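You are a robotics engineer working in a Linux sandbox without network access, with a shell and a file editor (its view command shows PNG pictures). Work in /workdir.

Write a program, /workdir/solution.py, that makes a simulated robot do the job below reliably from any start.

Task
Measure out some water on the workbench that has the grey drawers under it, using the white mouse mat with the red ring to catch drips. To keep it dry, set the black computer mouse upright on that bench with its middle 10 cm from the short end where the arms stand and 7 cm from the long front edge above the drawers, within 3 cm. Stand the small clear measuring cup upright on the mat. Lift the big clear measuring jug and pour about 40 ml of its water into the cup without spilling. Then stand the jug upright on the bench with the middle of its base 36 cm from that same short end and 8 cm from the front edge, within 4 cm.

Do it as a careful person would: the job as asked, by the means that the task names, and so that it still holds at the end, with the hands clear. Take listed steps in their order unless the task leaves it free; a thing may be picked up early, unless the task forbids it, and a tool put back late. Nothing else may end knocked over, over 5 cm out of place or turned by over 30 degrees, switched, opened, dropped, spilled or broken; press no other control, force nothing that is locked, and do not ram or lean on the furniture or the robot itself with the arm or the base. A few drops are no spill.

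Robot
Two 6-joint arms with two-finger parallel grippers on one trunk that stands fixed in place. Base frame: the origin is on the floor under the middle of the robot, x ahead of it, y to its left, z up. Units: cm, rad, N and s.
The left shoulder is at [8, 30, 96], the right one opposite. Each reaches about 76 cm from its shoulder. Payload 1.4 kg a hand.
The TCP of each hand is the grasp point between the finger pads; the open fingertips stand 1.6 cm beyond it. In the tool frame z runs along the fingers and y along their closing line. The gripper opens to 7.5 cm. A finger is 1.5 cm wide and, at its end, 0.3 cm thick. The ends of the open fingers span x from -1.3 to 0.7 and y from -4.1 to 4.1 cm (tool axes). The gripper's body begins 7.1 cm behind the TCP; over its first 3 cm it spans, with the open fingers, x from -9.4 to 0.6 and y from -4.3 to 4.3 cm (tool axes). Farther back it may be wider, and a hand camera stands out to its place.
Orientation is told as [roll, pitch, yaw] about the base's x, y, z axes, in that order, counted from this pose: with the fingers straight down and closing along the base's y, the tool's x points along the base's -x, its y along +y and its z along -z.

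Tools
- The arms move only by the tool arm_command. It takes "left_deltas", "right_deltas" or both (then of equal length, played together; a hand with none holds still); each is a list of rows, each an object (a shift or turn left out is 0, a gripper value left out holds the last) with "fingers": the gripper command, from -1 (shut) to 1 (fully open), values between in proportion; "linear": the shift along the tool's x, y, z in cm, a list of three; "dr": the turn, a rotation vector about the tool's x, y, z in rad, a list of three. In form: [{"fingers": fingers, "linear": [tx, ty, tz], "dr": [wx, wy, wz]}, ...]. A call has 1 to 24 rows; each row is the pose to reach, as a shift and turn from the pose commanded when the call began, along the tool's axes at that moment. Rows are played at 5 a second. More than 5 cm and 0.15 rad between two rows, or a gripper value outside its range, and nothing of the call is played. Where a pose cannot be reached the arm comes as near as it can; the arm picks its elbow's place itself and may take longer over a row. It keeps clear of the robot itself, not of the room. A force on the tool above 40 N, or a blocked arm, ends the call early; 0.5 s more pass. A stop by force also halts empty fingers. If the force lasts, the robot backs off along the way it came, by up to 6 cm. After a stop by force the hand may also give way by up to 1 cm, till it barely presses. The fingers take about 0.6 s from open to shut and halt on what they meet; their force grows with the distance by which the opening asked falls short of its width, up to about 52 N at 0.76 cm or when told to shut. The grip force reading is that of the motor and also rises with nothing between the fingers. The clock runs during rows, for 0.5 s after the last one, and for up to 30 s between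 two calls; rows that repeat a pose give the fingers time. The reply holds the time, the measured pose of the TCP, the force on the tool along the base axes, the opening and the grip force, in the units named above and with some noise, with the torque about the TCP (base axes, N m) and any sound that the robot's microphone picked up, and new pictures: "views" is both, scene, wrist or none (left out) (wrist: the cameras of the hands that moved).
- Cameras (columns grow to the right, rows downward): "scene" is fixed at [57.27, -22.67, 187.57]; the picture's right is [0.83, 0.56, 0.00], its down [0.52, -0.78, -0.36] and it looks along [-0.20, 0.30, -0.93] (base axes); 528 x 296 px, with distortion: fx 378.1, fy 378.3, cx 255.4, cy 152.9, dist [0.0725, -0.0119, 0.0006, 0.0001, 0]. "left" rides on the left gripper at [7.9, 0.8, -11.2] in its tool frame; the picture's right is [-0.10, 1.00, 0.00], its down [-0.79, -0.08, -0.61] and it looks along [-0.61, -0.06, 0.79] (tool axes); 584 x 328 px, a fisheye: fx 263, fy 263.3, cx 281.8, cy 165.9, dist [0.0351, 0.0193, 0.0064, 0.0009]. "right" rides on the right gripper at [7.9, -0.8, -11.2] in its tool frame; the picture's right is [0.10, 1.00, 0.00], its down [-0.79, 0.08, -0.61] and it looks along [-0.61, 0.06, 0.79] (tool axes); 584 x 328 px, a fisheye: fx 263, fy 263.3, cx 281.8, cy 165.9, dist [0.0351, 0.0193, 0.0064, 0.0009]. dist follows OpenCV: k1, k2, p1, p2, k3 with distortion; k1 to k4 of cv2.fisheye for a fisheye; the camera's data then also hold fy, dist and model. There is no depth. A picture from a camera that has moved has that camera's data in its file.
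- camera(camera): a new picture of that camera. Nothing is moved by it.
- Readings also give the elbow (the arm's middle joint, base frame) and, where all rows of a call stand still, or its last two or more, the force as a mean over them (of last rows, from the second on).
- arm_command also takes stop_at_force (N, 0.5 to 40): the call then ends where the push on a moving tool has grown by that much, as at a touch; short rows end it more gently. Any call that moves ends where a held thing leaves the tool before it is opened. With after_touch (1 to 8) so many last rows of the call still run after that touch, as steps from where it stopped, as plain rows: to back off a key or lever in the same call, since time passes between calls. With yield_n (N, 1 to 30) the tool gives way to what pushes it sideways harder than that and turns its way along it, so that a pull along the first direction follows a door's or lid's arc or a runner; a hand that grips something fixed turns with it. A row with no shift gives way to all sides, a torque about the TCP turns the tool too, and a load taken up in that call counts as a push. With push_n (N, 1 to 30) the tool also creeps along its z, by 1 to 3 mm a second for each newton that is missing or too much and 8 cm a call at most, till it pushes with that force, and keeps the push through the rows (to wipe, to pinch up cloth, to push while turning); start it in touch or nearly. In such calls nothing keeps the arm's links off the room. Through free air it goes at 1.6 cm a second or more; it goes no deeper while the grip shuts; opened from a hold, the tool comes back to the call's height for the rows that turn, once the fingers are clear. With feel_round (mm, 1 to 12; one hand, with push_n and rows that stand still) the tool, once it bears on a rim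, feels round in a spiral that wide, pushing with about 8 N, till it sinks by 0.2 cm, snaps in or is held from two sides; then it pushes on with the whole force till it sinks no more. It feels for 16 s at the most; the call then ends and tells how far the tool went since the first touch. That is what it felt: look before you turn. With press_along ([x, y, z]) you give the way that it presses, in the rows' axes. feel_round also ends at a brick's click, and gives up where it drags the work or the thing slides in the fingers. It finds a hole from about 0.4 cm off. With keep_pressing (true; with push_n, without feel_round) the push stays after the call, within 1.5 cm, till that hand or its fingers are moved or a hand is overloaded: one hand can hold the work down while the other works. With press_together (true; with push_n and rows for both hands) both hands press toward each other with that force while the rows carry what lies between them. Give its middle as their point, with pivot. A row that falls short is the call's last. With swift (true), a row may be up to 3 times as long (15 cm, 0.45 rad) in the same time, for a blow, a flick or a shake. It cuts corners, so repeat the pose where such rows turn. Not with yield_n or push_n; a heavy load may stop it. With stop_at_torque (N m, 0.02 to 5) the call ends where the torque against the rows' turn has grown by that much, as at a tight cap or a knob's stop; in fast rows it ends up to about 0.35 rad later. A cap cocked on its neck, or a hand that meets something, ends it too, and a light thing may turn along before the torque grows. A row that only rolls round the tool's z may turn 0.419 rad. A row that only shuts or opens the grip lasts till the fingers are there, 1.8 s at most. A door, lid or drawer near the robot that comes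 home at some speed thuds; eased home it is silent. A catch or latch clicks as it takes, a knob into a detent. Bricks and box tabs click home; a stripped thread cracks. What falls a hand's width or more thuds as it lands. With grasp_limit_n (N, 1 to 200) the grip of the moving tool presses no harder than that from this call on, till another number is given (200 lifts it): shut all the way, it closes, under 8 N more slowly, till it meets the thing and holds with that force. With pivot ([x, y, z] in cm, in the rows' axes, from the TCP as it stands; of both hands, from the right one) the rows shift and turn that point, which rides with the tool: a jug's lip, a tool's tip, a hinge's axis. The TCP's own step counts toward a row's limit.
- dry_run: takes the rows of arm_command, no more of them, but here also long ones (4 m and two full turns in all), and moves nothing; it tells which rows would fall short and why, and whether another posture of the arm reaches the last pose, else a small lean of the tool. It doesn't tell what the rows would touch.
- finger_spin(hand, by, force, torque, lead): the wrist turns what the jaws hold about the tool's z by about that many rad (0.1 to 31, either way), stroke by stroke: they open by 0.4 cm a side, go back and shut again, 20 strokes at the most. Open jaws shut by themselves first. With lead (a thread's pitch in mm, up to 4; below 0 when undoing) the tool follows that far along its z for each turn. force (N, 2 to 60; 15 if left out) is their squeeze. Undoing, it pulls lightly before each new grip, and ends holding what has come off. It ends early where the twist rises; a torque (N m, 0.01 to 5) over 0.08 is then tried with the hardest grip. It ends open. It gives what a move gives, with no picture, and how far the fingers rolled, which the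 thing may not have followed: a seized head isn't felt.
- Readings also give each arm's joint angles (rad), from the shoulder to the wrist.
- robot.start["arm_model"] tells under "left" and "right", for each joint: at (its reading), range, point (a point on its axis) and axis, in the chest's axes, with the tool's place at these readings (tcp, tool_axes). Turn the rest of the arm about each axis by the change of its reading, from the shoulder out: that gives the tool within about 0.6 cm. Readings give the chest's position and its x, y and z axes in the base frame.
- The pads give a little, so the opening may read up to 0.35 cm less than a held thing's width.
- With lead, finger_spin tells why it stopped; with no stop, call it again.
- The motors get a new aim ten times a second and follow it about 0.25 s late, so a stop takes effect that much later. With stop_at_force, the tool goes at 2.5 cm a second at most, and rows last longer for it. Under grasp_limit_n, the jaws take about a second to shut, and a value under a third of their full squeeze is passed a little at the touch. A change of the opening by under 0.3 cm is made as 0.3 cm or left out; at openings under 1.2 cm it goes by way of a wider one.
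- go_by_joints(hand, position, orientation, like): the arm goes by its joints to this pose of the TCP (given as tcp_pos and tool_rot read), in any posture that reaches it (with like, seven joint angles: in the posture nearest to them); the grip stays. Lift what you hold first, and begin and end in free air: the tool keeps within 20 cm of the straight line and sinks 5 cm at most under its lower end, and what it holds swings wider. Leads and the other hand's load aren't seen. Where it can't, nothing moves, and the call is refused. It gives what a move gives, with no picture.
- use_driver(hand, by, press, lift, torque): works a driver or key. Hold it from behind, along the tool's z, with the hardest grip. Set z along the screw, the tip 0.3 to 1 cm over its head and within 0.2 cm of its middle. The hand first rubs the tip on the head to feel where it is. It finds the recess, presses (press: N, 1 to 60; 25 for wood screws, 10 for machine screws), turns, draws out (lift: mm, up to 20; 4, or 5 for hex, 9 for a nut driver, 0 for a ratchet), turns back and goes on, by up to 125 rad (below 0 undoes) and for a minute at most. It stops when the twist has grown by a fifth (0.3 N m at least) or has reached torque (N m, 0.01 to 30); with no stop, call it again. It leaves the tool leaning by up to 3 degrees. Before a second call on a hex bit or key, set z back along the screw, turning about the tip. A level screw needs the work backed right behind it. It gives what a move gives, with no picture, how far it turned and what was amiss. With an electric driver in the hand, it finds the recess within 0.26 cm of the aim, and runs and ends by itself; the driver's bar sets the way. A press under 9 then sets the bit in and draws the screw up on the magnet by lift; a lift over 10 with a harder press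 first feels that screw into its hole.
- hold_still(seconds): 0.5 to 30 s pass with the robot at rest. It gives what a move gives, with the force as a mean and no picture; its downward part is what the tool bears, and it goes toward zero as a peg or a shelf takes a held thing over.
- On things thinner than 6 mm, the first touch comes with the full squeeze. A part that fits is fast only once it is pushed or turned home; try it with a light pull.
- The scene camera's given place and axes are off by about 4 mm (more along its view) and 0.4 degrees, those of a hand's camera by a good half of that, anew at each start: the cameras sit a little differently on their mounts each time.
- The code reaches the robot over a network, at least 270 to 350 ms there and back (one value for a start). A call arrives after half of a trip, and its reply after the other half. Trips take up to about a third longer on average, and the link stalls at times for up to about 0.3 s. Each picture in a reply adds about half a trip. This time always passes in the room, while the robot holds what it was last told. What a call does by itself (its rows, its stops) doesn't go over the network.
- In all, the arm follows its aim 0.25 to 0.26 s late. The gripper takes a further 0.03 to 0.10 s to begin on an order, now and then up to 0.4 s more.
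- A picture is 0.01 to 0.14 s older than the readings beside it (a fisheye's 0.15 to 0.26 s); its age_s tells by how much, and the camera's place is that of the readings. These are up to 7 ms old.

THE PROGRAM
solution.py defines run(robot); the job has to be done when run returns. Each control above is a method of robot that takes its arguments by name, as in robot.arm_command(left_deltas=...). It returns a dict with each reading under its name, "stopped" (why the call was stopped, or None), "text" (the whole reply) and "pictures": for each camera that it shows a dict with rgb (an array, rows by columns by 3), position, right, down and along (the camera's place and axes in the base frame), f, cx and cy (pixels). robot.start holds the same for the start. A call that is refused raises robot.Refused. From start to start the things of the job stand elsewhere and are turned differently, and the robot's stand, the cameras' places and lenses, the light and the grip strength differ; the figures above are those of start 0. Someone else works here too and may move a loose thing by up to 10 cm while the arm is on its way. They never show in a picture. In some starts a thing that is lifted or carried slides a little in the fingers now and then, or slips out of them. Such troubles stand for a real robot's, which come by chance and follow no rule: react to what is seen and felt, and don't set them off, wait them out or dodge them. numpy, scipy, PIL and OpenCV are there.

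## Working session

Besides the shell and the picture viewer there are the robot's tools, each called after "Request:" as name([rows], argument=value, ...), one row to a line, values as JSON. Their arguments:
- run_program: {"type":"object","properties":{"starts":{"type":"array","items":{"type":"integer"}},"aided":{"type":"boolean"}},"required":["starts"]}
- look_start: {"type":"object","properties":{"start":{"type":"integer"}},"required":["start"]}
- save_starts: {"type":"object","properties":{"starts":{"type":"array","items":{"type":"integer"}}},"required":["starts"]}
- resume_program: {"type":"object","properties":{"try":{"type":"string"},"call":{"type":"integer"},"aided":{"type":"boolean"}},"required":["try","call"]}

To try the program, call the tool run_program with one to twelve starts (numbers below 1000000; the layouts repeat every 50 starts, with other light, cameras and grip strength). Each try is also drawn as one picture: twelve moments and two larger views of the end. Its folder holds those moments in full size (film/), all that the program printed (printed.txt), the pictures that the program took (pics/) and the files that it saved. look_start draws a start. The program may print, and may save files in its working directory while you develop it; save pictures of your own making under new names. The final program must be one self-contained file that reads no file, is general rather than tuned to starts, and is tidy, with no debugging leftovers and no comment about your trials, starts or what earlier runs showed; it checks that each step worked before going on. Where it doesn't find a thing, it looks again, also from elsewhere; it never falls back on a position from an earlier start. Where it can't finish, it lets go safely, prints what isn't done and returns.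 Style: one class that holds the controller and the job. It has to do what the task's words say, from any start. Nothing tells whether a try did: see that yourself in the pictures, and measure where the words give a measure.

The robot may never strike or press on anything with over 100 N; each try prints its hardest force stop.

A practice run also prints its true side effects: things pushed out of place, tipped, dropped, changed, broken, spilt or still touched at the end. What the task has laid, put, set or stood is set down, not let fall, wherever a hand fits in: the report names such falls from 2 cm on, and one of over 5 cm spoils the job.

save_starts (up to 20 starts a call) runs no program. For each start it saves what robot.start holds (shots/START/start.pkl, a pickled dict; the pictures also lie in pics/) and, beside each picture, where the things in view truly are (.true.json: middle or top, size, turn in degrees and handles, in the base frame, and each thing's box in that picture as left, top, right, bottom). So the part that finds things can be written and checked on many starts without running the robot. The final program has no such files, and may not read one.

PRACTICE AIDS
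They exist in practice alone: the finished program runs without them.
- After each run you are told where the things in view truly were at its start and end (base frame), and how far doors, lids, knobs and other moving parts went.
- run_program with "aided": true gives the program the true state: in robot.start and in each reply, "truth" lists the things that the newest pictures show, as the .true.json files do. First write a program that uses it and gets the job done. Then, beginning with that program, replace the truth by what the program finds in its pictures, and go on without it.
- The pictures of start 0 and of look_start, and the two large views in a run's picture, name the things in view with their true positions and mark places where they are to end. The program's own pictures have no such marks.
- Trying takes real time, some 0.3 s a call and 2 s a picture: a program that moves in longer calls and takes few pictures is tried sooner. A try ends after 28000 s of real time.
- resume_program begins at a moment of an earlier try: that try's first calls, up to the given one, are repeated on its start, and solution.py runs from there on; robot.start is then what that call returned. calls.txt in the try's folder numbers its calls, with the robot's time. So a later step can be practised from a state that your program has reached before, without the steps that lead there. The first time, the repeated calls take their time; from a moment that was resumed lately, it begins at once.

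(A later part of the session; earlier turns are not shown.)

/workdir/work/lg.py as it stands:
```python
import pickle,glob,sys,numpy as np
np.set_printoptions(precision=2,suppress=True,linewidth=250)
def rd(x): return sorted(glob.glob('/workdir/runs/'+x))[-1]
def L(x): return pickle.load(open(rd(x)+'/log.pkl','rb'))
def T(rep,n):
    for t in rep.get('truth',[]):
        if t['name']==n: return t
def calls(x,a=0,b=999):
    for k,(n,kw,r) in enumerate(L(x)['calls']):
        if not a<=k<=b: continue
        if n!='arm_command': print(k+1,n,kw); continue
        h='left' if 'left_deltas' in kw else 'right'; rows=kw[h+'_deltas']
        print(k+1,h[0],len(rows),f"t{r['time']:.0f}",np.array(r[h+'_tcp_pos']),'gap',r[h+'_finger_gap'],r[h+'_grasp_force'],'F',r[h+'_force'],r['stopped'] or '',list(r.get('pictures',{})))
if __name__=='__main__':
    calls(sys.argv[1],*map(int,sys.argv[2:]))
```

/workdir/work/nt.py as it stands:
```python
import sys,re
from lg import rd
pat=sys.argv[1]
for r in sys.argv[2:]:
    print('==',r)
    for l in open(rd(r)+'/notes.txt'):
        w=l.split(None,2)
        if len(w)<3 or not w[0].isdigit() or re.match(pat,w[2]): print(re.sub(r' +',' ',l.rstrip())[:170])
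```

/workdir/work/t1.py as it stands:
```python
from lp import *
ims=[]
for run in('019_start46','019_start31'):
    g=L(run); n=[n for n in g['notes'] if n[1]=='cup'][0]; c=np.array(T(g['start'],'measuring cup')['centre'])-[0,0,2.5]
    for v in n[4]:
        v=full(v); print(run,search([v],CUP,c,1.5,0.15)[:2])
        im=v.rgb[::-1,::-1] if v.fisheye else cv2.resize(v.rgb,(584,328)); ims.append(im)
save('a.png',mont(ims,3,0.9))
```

View /workdir/work/a.png

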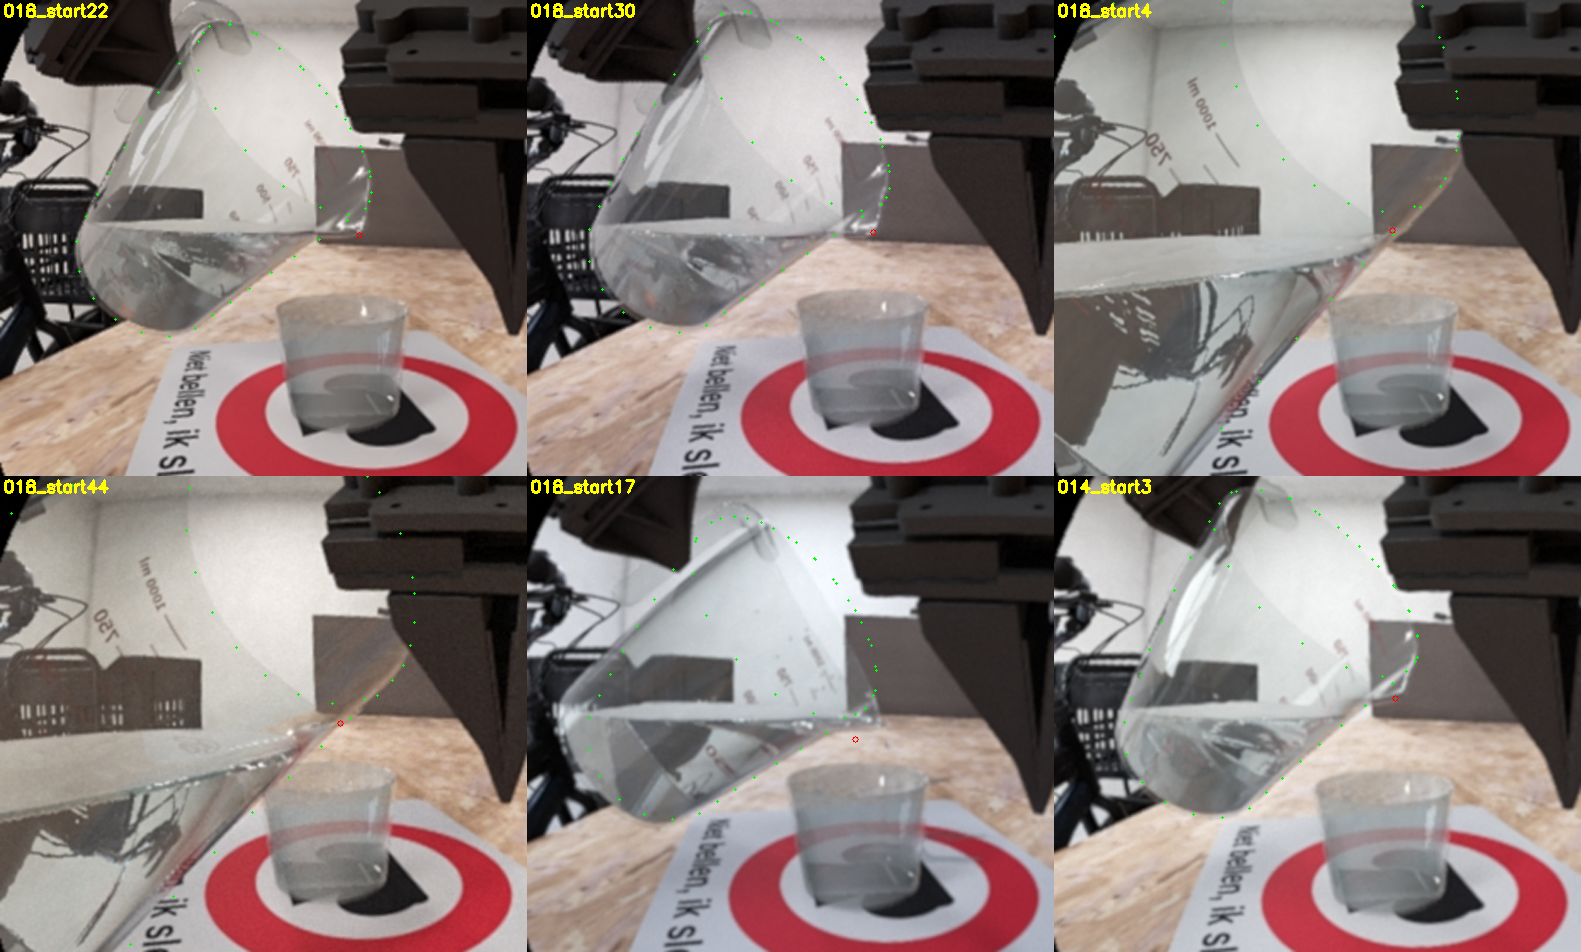

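```bash
cd /workdir/work; mv nt.py no.py; rm -f a.png __pycache__/nt.*; python t1.py
```

```text
019_start46 (np.float32(0.5118505), array([ 44.05, -17.9 ,  92.  ]))
019_start46 (np.float32(0.6535733), array([ 44.05, -17.9 ,  92.  ]))
019_start46 (np.float32(0.08578097), array([ 45.1, -15.5,  92. ]))
019_start31 (np.float32(0.6502932), array([ 39.75, -11.15,  92.  ]))
019_start31 (np.float32(0.67647624), array([ 39.9 , -11.15,  92.  ]))
019_start31 (np.float32(0.632688), array([ 39.75, -11.15,  92.  ]))
```

View /workdir/work/a.png

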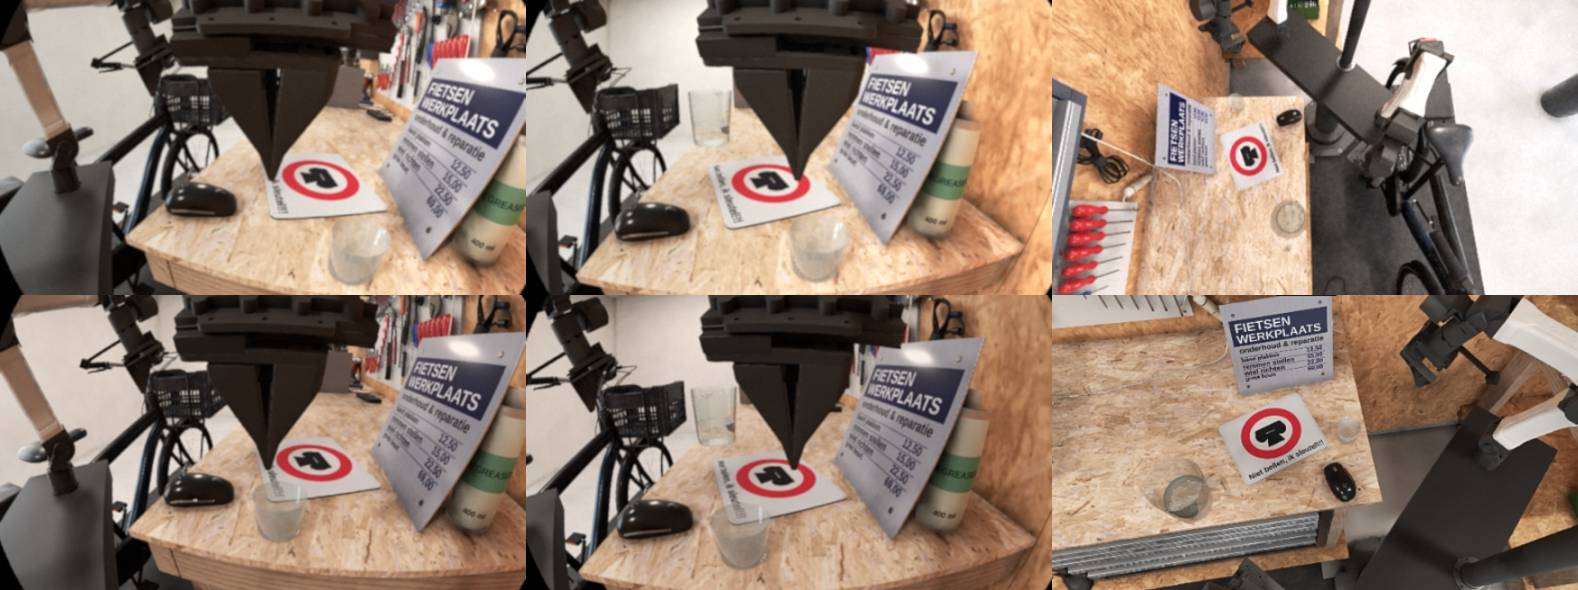

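```bash
cd /workdir/work; ls; wc -l vis.py job.py mk.py wrap.py; cat mk.py wrap.py
```

```text
__pycache__
a.png
c5.pkl
cam.py
cases.pkl
dev.py
exp.py
j.png
jf.py
jf2.py
job.py
kin.py
lg.py
loc.py
lp.py
m0.png
m1.png
m2.png
m3.png
m4.png
mk.py
mont.py
no.py
pud.py
reg.pkl
renote.py
show.py
sol.py
sol012.py
sol014.py
sol018.py
sv.pkl
sv.py
sv2.pkl
sv2.py
t.png
t1.py
t2.py
t3.py
t4.py
t5.py
t6.py
t7.py
tc.py
tf.py
tf2.py
tg.py
tg2.py
tg3.py
th.py
tj.py
tl.py
tp.py
tp2.py
tv1.py
tv2.py
tv3.py
tv4.py
tw.py
vis.py
wrap.py
  368 vis.py
  738 job.py
    1 mk.py
   45 wrap.py
 1152 total
open('/workdir/work/sol.py','w').write(open('/workdir/work/vis.py').read()+'\n\n'+open('/workdir/work/job.py').read())
import pickle,traceback,time,numpy as np,sol
from types import SimpleNamespace
np.set_printoptions(precision=2,suppress=True,linewidth=250)
class Proxy:
    """logs calls; replays the first n calls from an earlier log"""
    def __init__(s,robot,old=None,n=0):
        s.r=robot; s.old=old; s.n=n; s.calls=[]; s.start=old['start'] if old else robot.start
        s.Refused=getattr(robot,'Refused',RuntimeError)
    def __getattr__(s,name):
        def f(**kw):
            k=len(s.calls)
            if k<s.n:
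                assert s.old['calls'][k][0]==name,(k,name,s.old['calls'][k][0]); rep=s.old['calls'][k][2]
            elif s.r is None: raise StopIteration
            else: rep=getattr(s.r,name)(**kw)
            s.calls.append((name,kw,rep)); return rep
        return f
def isview(x): return isinstance(x,SimpleNamespace) and hasattr(x,'rgb')
def strip(x):
    if isview(x): return SimpleNamespace(**{k:v for k,v in vars(x).items() if k not in('log','lit')})
    if isinstance(x,(list,tuple)): return type(x)(strip(y) for y in x)
    if isinstance(x,SimpleNamespace): return SimpleNamespace(**vars(x))
    return x
def fmt(x):
    if isview(x): return ''
    if isinstance(x,(list,tuple)): return ' '.join(fmt(y) for y in x)
    if isinstance(x,SimpleNamespace): return ''
    if isinstance(x,np.ndarray) and x.ndim>1: return ''
    if isinstance(x,(float,np.floating)): return f'{x:.2f}'
    return str(x)
def go(robot,old=None,n=0,cls=None,save=True):
    if old: old=pickle.load(open(f'/workdir/runs/{old}/log.pkl','rb'))
    P=Proxy(robot,old,n); notes=[]; lines=[]
    class J(cls or sol.Job):
        def note(s,*a):
            notes.append((len(P.calls),)+strip(a))
            if a[0]!='errors': lines.append(f"{len(P.calls)} t{s.reply.get('time',0):.0f} "+fmt(a))
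    j=None
    try: j=J(P); j.run()
    except StopIteration: pass
    except Exception: lines.append(traceback.format_exc()); print(lines[-1][-150:])
    if save:
        open('notes.txt','w').write('\n'.join(lines)+'\n')
        pickle.dump(dict(start=P.start,calls=P.calls,notes=notes),open('log.pkl','wb'))
    return j,notes,lines
```

```bash
cd /workdir/work; cat vis.py
```

```text
from contextlib import suppress
from types import SimpleNamespace

import cv2
import numpy as np
from scipy.ndimage import gaussian_filter1d, maximum_filter1d, uniform_filter1d
from scipy.optimize import least_squares
from scipy.spatial.transform import Rotation

DEG = np.pi / 180
UP = np.array([0.0, 0.0, 1.0])
BENCH_Z = 92.0
MAT_Z = BENCH_Z + 0.3
MAT_HALF = np.array([11.85, 9.35])
MAT = np.array([[x * MAT_HALF[0], y * MAT_HALF[1], 0] for x in (-1, 1) for y in (-1, 1)])
RING_RADIUS = 6.9


def rot(vector):
    return Rotation.from_rotvec(vector).as_matrix()


def rotvec(matrix):
    return Rotation.from_matrix(matrix).as_rotvec()


def heading(angle):
    return np.array([np.cos(angle), np.sin(angle), 0.0])


def bearing(vector):
    return np.arctan2(vector[1], vector[0])


def between(a, b):
    return np.arccos(np.clip(a @ b, -1, 1))


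def unit(vectors):
    return vectors / np.maximum(np.linalg.norm(vectors, axis=-1, keepdims=True), 1e-9)


def rings(sections, power=2.0, count=72):
    """Points of a solid given as (half length, half width, height) sections, ellipses or fuller."""
    a = np.linspace(0, 2 * np.pi, count, endpoint=False)
    x, y = (np.sign(c) * abs(c) ** (2 / power) for c in (np.cos(a), np.sin(a)))
    return np.vstack([np.c_[rx * x, ry * y, np.full(count, z)] for rx, ry, z in sections])


def make_view(picture):
    rgb = picture["rgb"]
    axes = np.array([picture["right"], picture["down"], picture["along"]], float).T
    log = np.log(rgb.astype(np.float32) + 12)
    light = cv2.GaussianBlur(rgb.max(2).astype(np.float32), (0, 0), 1.0)
    return SimpleNamespace(
        rgb=rgb, log=log, p=np.array(picture["position"], float), R=Rotation.from_matrix(axes).as_matrix(),
        f=np.array([picture["f"], picture["fy"]]), c=np.array([picture["cx"], picture["cy"]]),
        k=np.array(picture["dist"], float), fisheye=picture["model"] == "fisheye",
        warmest=float(np.percentile((log[..., 0] - log[..., 2])[light > np.percentile(light, 60)], 85)),
        lit=light > 0.38 * np.percentile(light, 95))


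def lens(view, d):
    """Pixel of each direction given in the camera's axes."""
    x, y, z, k = d[..., 0], d[..., 1], d[..., 2], view.k
    if view.fisheye:
        r = np.hypot(x, y) + 1e-9
        t = np.arctan2(r, z)
        t2 = t * t
        g = t * (1 + t2 * (k[0] + t2 * (k[1] + t2 * (k[2] + t2 * k[3])))) / r
        a, b = x * g, y * g
    else:
        x, y = x / z, y / z
        r2 = np.minimum(x * x + y * y, 2.5)
        g = 1 + r2 * (k[0] + r2 * (k[1] + r2 * k[4]))
        a = x * g + 2 * k[2] * x * y + k[3] * (r2 + 2 * x * x)
        b = y * g + k[2] * (r2 + 2 * y * y) + 2 * k[3] * x * y
    return np.stack([a, b], -1) * view.f + view.c


def project(view, points):
    return lens(view, (points - view.p) @ view.R)


def sample(view, image, points, method=cv2.INTER_LINEAR):
    """The image's values where the view shows these points; NaN outside the picture."""
    uv = project(view, points).astype(np.float32).reshape(-1, points.shape[-2], 2)
    parts = [cv2.remap(image, uv[i:i + 30000], None, method, borderValue=(np.nan,) * 4)
             for i in range(0, len(uv), 30000)]
    return np.concatenate(parts).reshape(points.shape[:-1] + image.shape[2:])


def outline(view, cloud, count=96):
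    """Evenly spaced points on a convex body's outline as the view sees it, and their outward normals."""
    rays = cloud - view.p
    ahead = unit(rays.mean(0))
    across = unit(np.cross(ahead, [0.48, 0.6, 0.64]))
    flat = (rays / (rays @ ahead)[:, None]) @ np.array([across, np.cross(ahead, across)]).T
    hull = cv2.convexHull((1000 * flat).astype(np.float32), returnPoints=False)[:, 0]
    hull = np.r_[hull, hull[0]]
    run = np.r_[0, np.cumsum(np.linalg.norm(np.diff(flat[hull], axis=0), axis=1))]
    at = np.linspace(0, run[-1], count, endpoint=False)
    points = np.stack([np.interp(at, run, cloud[hull, i]) for i in range(3)], 1)
    normals = unit(np.cross(np.roll(points, -1, 0) - np.roll(points, 1, 0), points - view.p))
    return points, normals * np.sign(((points - cloud.mean(0)) * normals).sum(1, keepdims=True))


def tone(view, blur, clear):
    """Image that steps up by about 1 from a thing to its background.

    Clear things are darker and greyer than the wood and the mat; the other kind is black."""
    if clear:
        image = (view.log.mean(2) + np.minimum(view.log[..., 0] - view.log[..., 2], view.warmest)) / 0.2
        return np.where(view.lit, cv2.GaussianBlur(image, (0, 0), max(blur, 0.6)), np.nan).astype(np.float32)
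    light = view.log.max(2)
    return cv2.GaussianBlur(np.clip((light - np.percentile(light, 90) + 1.15) / 0.6, 0, 1), (0, 0), max(blur, 0.6))


def edge_score(view, image, cloud, shifts, reach, solid=False):
    """For each shift of the body, the share of its outline along which the image steps up outward."""
    points, normals = outline(view, cloud)
    moved = points + shifts[:, None]
    step = sample(view, image, moved + reach * normals) - sample(view, image, moved - reach * normals)
    step = np.clip(np.nan_to_num(step), -2, 2).reshape(len(shifts), 16, -1).mean(2)
    score = np.clip(step, -1, 1).mean(1)
    if solid:
        score -= np.nan_to_num(sample(view, image, moved - 0.35 * (points - points.mean(0)))).mean(1)
    return score


def grid(half, step):
    a = np.arange(-half, half + step / 2, step)
    return np.stack(np.meshgrid(a, a, [0.0]), -1).reshape(-1, 3)


def top_view(view, image, origin, angle, a, b):
    """The image laid flat at the origin's height: rows along `angle`, columns to the right of it."""
    return sample(view, image, origin + a[:, None, None] * heading(angle) + b[None, :, None] * heading(angle - 90 * DEG))


def find_ring(view):
    """How well a red ring fits at the mat's height, and its middle."""
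    red = np.clip(view.log[..., 0] - view.log[..., 1] - 0.45, 0, 0.4) * view.lit * 2.5
    a, b = np.arange(10, 100, 0.5), np.arange(-50, 50, 0.5)
    top = np.nan_to_num(top_view(view, red.astype(np.float32), MAT_Z * UP, 0, a, b))
    r = np.linalg.norm(grid(10, 0.5), axis=1).reshape(41, 41)
    ring = abs(r - RING_RADIUS) < 0.7
    rest = (abs(r - RING_RADIUS) > 1.6) & (r < 10)
    fit = cv2.filter2D(top, -1, ring / ring.sum() - rest / rest.sum())
    i, j = np.unravel_index(fit.argmax(), fit.shape)
    return fit[i, j], np.array([a[i], -b[j], MAT_Z])


def find_mat(view):
    """How well the red ring fits, and the middle and the long axis of the white mat that bears it."""
    fit, centre = find_ring(view)
    colour = cv2.GaussianBlur(view.log[..., 0] - view.log[..., 2], (0, 0), 1.0) / 0.35
    angles = np.arange(-180, 0, 5) * DEG
    for half, step, reach in ((2.0, 0.5, 0.8), (0.6, 0.15, 0.35)):
        shifts = grid(half, step)
        scores = np.array([edge_score(view, colour, MAT @ rot(t * UP).T + centre, shifts, reach) for t in angles])
        k, n = np.unravel_index(scores.argmax(), scores.shape)
        centre, angle = centre + shifts[n], angles[k]
        angles = angle + np.arange(-4, 4.1, 1) * DEG
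    return fit, centre, angle


def wood_likeness(view, mat):
    """Image that is near 1 where the picture looks like the bench round the mat."""
    log = cv2.GaussianBlur(view.log, (0, 0), 0.7)
    looks = np.dstack([log.mean(2) / 0.45, (log[..., 0] - log[..., 2]) / 0.3])
    usual = np.nanmedian(sample(view, looks, mat + rings([(r, r, 0) for r in (16, 18, 20)])), 0)
    return np.exp(-((looks - usual) ** 2).sum(2)).astype(np.float32)


def find_bench(view, wood):
    """How well the top's outline fits, its corner between short end and front edge, and that edge's direction."""

    def best(angles, centre, half, step, reach):
        a = np.arange(-half - reach, half + 55, step)
        d = int(round(reach / step))
        n, short, long = int(2 * half / step) + d, int(35 / step), int(50 / step)
        found = []
        for angle in angles:
            top = top_view(view, wood, centre, angle, a, a)
            end = np.nan_to_num(np.roll(top, -d, 0) - np.roll(top, d, 0)).cumsum(1)
            front = np.nan_to_num(np.roll(top, -d, 1) - np.roll(top, d, 1)).cumsum(0)
            score = end[d:n, d + short:n + short] - end[d:n, d:n] + front[d + long:n + long, d:n] - front[d:n, d:n]
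            i, j = np.unravel_index(score.argmax(), score.shape)
            corner = centre + a[i + d] * heading(angle) + a[j + d] * heading(angle - 90 * DEG)
            found.append((score[i, j] / (short + long), corner, angle))
        return max(found, key=lambda item: item[0])

    _, corner, angle = best(np.arange(0, 91, 2) * DEG, np.array([25.0, 0.0, BENCH_Z]), 30, 0.5, 1.0)
    return best(angle + np.arange(-2, 2.1, 0.25) * DEG, corner, 1.5, 0.15, 0.45)


def pixel_rays(view):
    """The direction of every pixel of a fisheye picture, in the camera's axes."""
    h, w = view.rgb.shape[:2]
    a = (np.stack(np.meshgrid(np.arange(w), np.arange(h)), -1) - view.c) / view.f
    r = np.linalg.norm(a, axis=-1) + 1e-9
    t = np.linspace(0, 1.6, 400)
    t = np.interp(r, t * np.polyval(np.r_[view.k[::-1], 1], t * t), t)
    return np.dstack([a * (np.sin(t) / r)[..., None], np.cos(t)])


def grain(image, mask, blur):
    """The fine pattern of an image within a mask."""
    weight = mask.astype(np.float32)
    image = np.where(mask, image, 0).astype(np.float32)
    fine, coarse = (cv2.GaussianBlur(image, (0, 0), s) / (cv2.GaussianBlur(weight, (0, 0), s) + 1e-4) for s in (blur, 6))
    return np.clip((fine - coarse) * weight, -0.1, 0.1)


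def match_patches(drawn, seen, usable, size, reach):
    """Rows of (x, y, x found, y found, likeness) for the patches of `drawn` that recur in `seen`."""
    seen = cv2.copyMakeBorder(seen, reach, reach, reach, reach, cv2.BORDER_CONSTANT)
    found = []
    for y in range(size, drawn.shape[0] - size, size):
        for x in range(size + 6, drawn.shape[1] - size - 6, size):
            patch = np.s_[y - size:y + size + 1, x - size:x + size + 1]
            if not usable[y, x] or usable[patch].mean() < 0.6:
                continue
            near = seen[y - size:y + size + 1 + 2 * reach, x - size:x + size + 1 + 2 * reach]
            fit = cv2.matchTemplate(near, drawn[patch], cv2.TM_CCOEFF_NORMED)
            _, peak, _, (i, j) = cv2.minMaxLoc(fit)
            if peak > 0.45 and 0 < i < 2 * reach and 0 < j < 2 * reach:
                di, dj = ((a - b) / (2 * (a + b - 2 * peak) - 1e-9)
                          for a, b in ((fit[j, i - 1], fit[j, i + 1]), (fit[j - 1, i], fit[j + 1, i])))
                found.append((x, y, x + i - reach + di, y + j - reach + dj, peak))
    return np.array(found).reshape(-1, 5)


def register(view, scene, surface):
    """Correct a hand view's pose by the bench's pattern in the scene view; return the pose's information matrix."""
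    rays, grey, pattern = pixel_rays(view), view.log.mean(2), scene.log.mean(2)
    pattern = np.where(scene.lit, pattern, np.nan).astype(np.float32)
    free = cv2.erode(view.lit.astype(np.uint8), np.ones((3, 3))) > 0
    p, R = view.p, view.R
    prior = np.repeat([1 / 1.5 ** 2, 1 / 0.08 ** 2], 3)
    trial = SimpleNamespace(**vars(view))
    for reach, blur, size in ((36, 1.6, 20), (10, 1.3, 14), (4, 1.0, 12), (3, 1.0, 12)):
        points, usable = surface(trial.p, rays @ trial.R.T)
        drawn = sample(scene, pattern, points, cv2.INTER_CUBIC)
        usable &= np.isfinite(drawn)
        found = match_patches(grain(drawn, usable, 0.7 * blur), grain(grey, free, blur), usable, size, reach)
        if len(found) < 8:
            return None
        slip = found[:, 2:4] - found[:, :2]
        apart = np.linalg.norm(slip[:, None] - slip, axis=2)
        found = found[apart[((apart < 8) * found[:, 4] ** 2).sum(1).argmax()] < 16]
        world = points[found[:, 1].astype(int), found[:, 0].astype(int)]
        for spread in (30, 10, 5, 3, 2, 2) if reach > 10 else (4, 2, 1, 1, 1):
            uv = project(trial, world)
            error = found[:, 2:4] - uv
            nudged = [lens(view, (world - trial.p - 1e-4 * e[:3]) @ rot(1e-4 * e[3:]) @ trial.R) for e in np.eye(6)]
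            jacobian = (np.stack(nudged, -1) - uv[..., None]) / 1e-4
            weight = found[:, 4] ** 2 / (1 + (error ** 2).sum(1) / spread ** 2)
            information = np.einsum("n,nki,nkj->ij", weight, jacobian, jacobian) + np.diag(prior)
            pull = np.einsum("n,nki,nk->i", weight, jacobian, error) - prior * np.r_[trial.p - p, rotvec(trial.R @ R.T)]
            step = np.linalg.solve(information, pull)
            trial.p, trial.R = trial.p + step[:3], rot(step[3:]) @ trial.R
    view.agree = int((np.linalg.norm(error, axis=1) < 1.2).sum())
    if view.agree < 25:
        return None
    view.p, view.R = trial.p, trial.R
    return information


def search(views, cloud, centre, half, step, angles=(0.0,), clear=True, allowed=None):
    """Best (score, place, angle) of a body standing within `half` of `centre`, by its outline in all views."""
    reach = max(0.25, 0.9 * step)
    images = [tone(v, 0.5 * reach * v.f[0] / np.linalg.norm(v.p - centre), clear) for v in views]
    places = centre + grid(half, step)
    if allowed is not None:
        places = places[allowed(places)]
    tiles = np.round((places - centre) / 9) @ [1000, 1, 0]
    best = (-1.0, centre, angles[0])
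    for tile in np.unique(tiles):
        batch = places[tiles == tile]
        middle = batch.mean(0)
        for angle in angles:
            body = cloud @ rot(angle * UP).T + middle
            scores = np.mean([edge_score(v, im, body, batch - middle, reach, not clear) for v, im in zip(views, images)], 0)
            if scores.max() > best[0]:
                best = (scores.max(), batch[scores.argmax()], angle)
    return best


MOUSE = rings([(5.0, 2.7, 0.0), (5.2, 2.9, 1.1), (4.5, 2.8, 1.9), (3.5, 2.3, 2.7), (2.4, 1.6, 3.3), (1.0, 0.7, 3.7)], 2.5)
CUP = rings([(2.5, 2.5, 0.0), (3.0, 3.0, 5.0)])
JUG = rings([(4.7, 4.7, 0.0), (5.0, 5.0, 0.4), (5.95, 5.95, 14.5)])
JUG_RIM = rings([(5.95, 5.95, 14.5)], count=120)[12:-12]


FINGERS = np.array([[x, side * thick, z] for z, thick, top in ((1.6, 0.17, -1.3), (-1.0, 0.6, -3.5))
                    for x in (top, 0.7) for side in (-1, 1)])
FINGERTIP = np.array([0.7, 0.0, 1.6])


def find_fingertip(view):
    """For a view placed in the tool's frame: how well the shut fingers fit, and the direction of their tip."""
    shifts = grid(1.2, 0.04)[:, ::-1]
    scores = edge_score(view, tone(view, 0.6, False), FINGERS, shifts, 0.12)
    return scores.max(), unit((FINGERTIP + shifts[scores.argmax()] - view.p) @ view.R)


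def jug_radius(height):
    return 5.0 + height / 14.5


def water_disc(level):
    return rings([(jug_radius(level) - 0.15, jug_radius(level) - 0.15, level)])


def handle_scores(view, axis, angles):
    """For each direction of the jug's handle, how clearly the view shows the two sides of its bar there."""
    bars = axis + HANDLE_REACH * np.stack([np.cos(angles), np.sin(angles), 0 * angles], 1)
    across = unit(np.cross(bars - view.p, UP))
    radial = (across * unit(bars - axis)).sum(1)
    half = np.hypot(0.68 * radial, 1.1 * np.sqrt(1 - radial ** 2))[:, None]
    image = tone(view, 0.6, True)
    heights = np.linspace(3.6, 11.6, 48)[:, None] * UP

    def column(offset):
        return sample(view, image, (bars + offset * across)[:, None] + heights)

    sides = [np.clip(np.nan_to_num(column(s * (half + 0.2)) - column(s * (half - 0.17))), -0.6, 0.6).mean(1)
             for s in (-1, 1)]
    beside = abs(((bars - axis) * across).sum(1)) > 7.0
    return np.where(beside, np.minimum(*sides) + 0.25 * (sides[0] + sides[1]), 0)


def new_edges(view, bare, foot, R):
    """For short runs of the jug's outline and rim: the edges up to 3 cm beside them that `bare` lacks."""
    points, normals = outline(view, JUG @ R.T + foot, 192)
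    wall = ((points - foot) @ R[:, 2] < 14.3).reshape(-1, 6).all(1).repeat(6)
    rim = JUG_RIM @ R.T + foot
    points = np.r_[points[wall], rim].reshape(-1, 6, 3)
    normals = np.r_[normals[wall], unit(np.cross(np.gradient(rim, axis=0), rim - view.p))].reshape(-1, 6, 3)
    pixel = np.linalg.norm(points.mean((0, 1)) - view.p) / view.f[0] / 0.05
    across = points[:, :, None] + np.linspace(-3, 3, 121)[:, None] * normals[:, :, None]
    now, before = (pixel * gaussian_filter1d(sample(v, v.log, across).mean(1), pixel, axis=1, order=1)
                   for v in (view, bare))
    edges = np.minimum(np.linalg.norm(now - before, axis=2), 1.5 * np.linalg.norm(now, axis=2))
    usual = uniform_filter1d(np.nan_to_num(edges), int(12 * pixel) | 1, axis=1)
    return np.nan_to_num(np.clip(edges / (usual + 0.004) - 0.8, -0.5, 1.5)), points.mean(1), unit(normals.mean(1))


def fit_jug(pairs, foot, R):
    """Best (score, foot, axes) of a jug near this pose, from pairs of views with and without it."""
    middle = foot + 9 * R[:, 2]
    edges, points, normals = (np.vstack(part) for part in zip(*(new_edges(*pair, foot, R) for pair in pairs)))
    freedom = np.vstack([np.c_[0.7 * np.eye(3), np.zeros((3, 3))], np.c_[np.zeros((2, 3)), 2.5 * DEG * R.T[:2]]])
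    offsets = freedom @ np.c_[normals, np.cross(points - middle, normals)].T / 0.05
    steps, best = np.random.default_rng(0).normal(size=(4000, 5)), np.zeros((1, 5))
    for scale, blur, keep in ((1.2, 5, 30), (0.5, 3, 20), (0.2, 2, 10), (0.08, 1, 1)):
        trials = np.resize(best, steps.shape) + scale * steps
        soft = gaussian_filter1d(maximum_filter1d(edges, 2 * blur - 1, axis=1), 0.5 * blur, axis=1)
        scores = soft[np.arange(len(soft)), np.clip(np.round(trials @ offsets + 60), 0, 120).astype(int)].sum(1)
        scores -= 0.4 * (trials ** 2).sum(1)
        best = trials[np.argsort(-scores)[:keep]]
    change = best[0] @ freedom
    return scores.max(), middle + change[:3] + rot(change[3:]) @ (foot - middle), rot(change[3:]) @ R


HANDLE_REACH = 9.5
```

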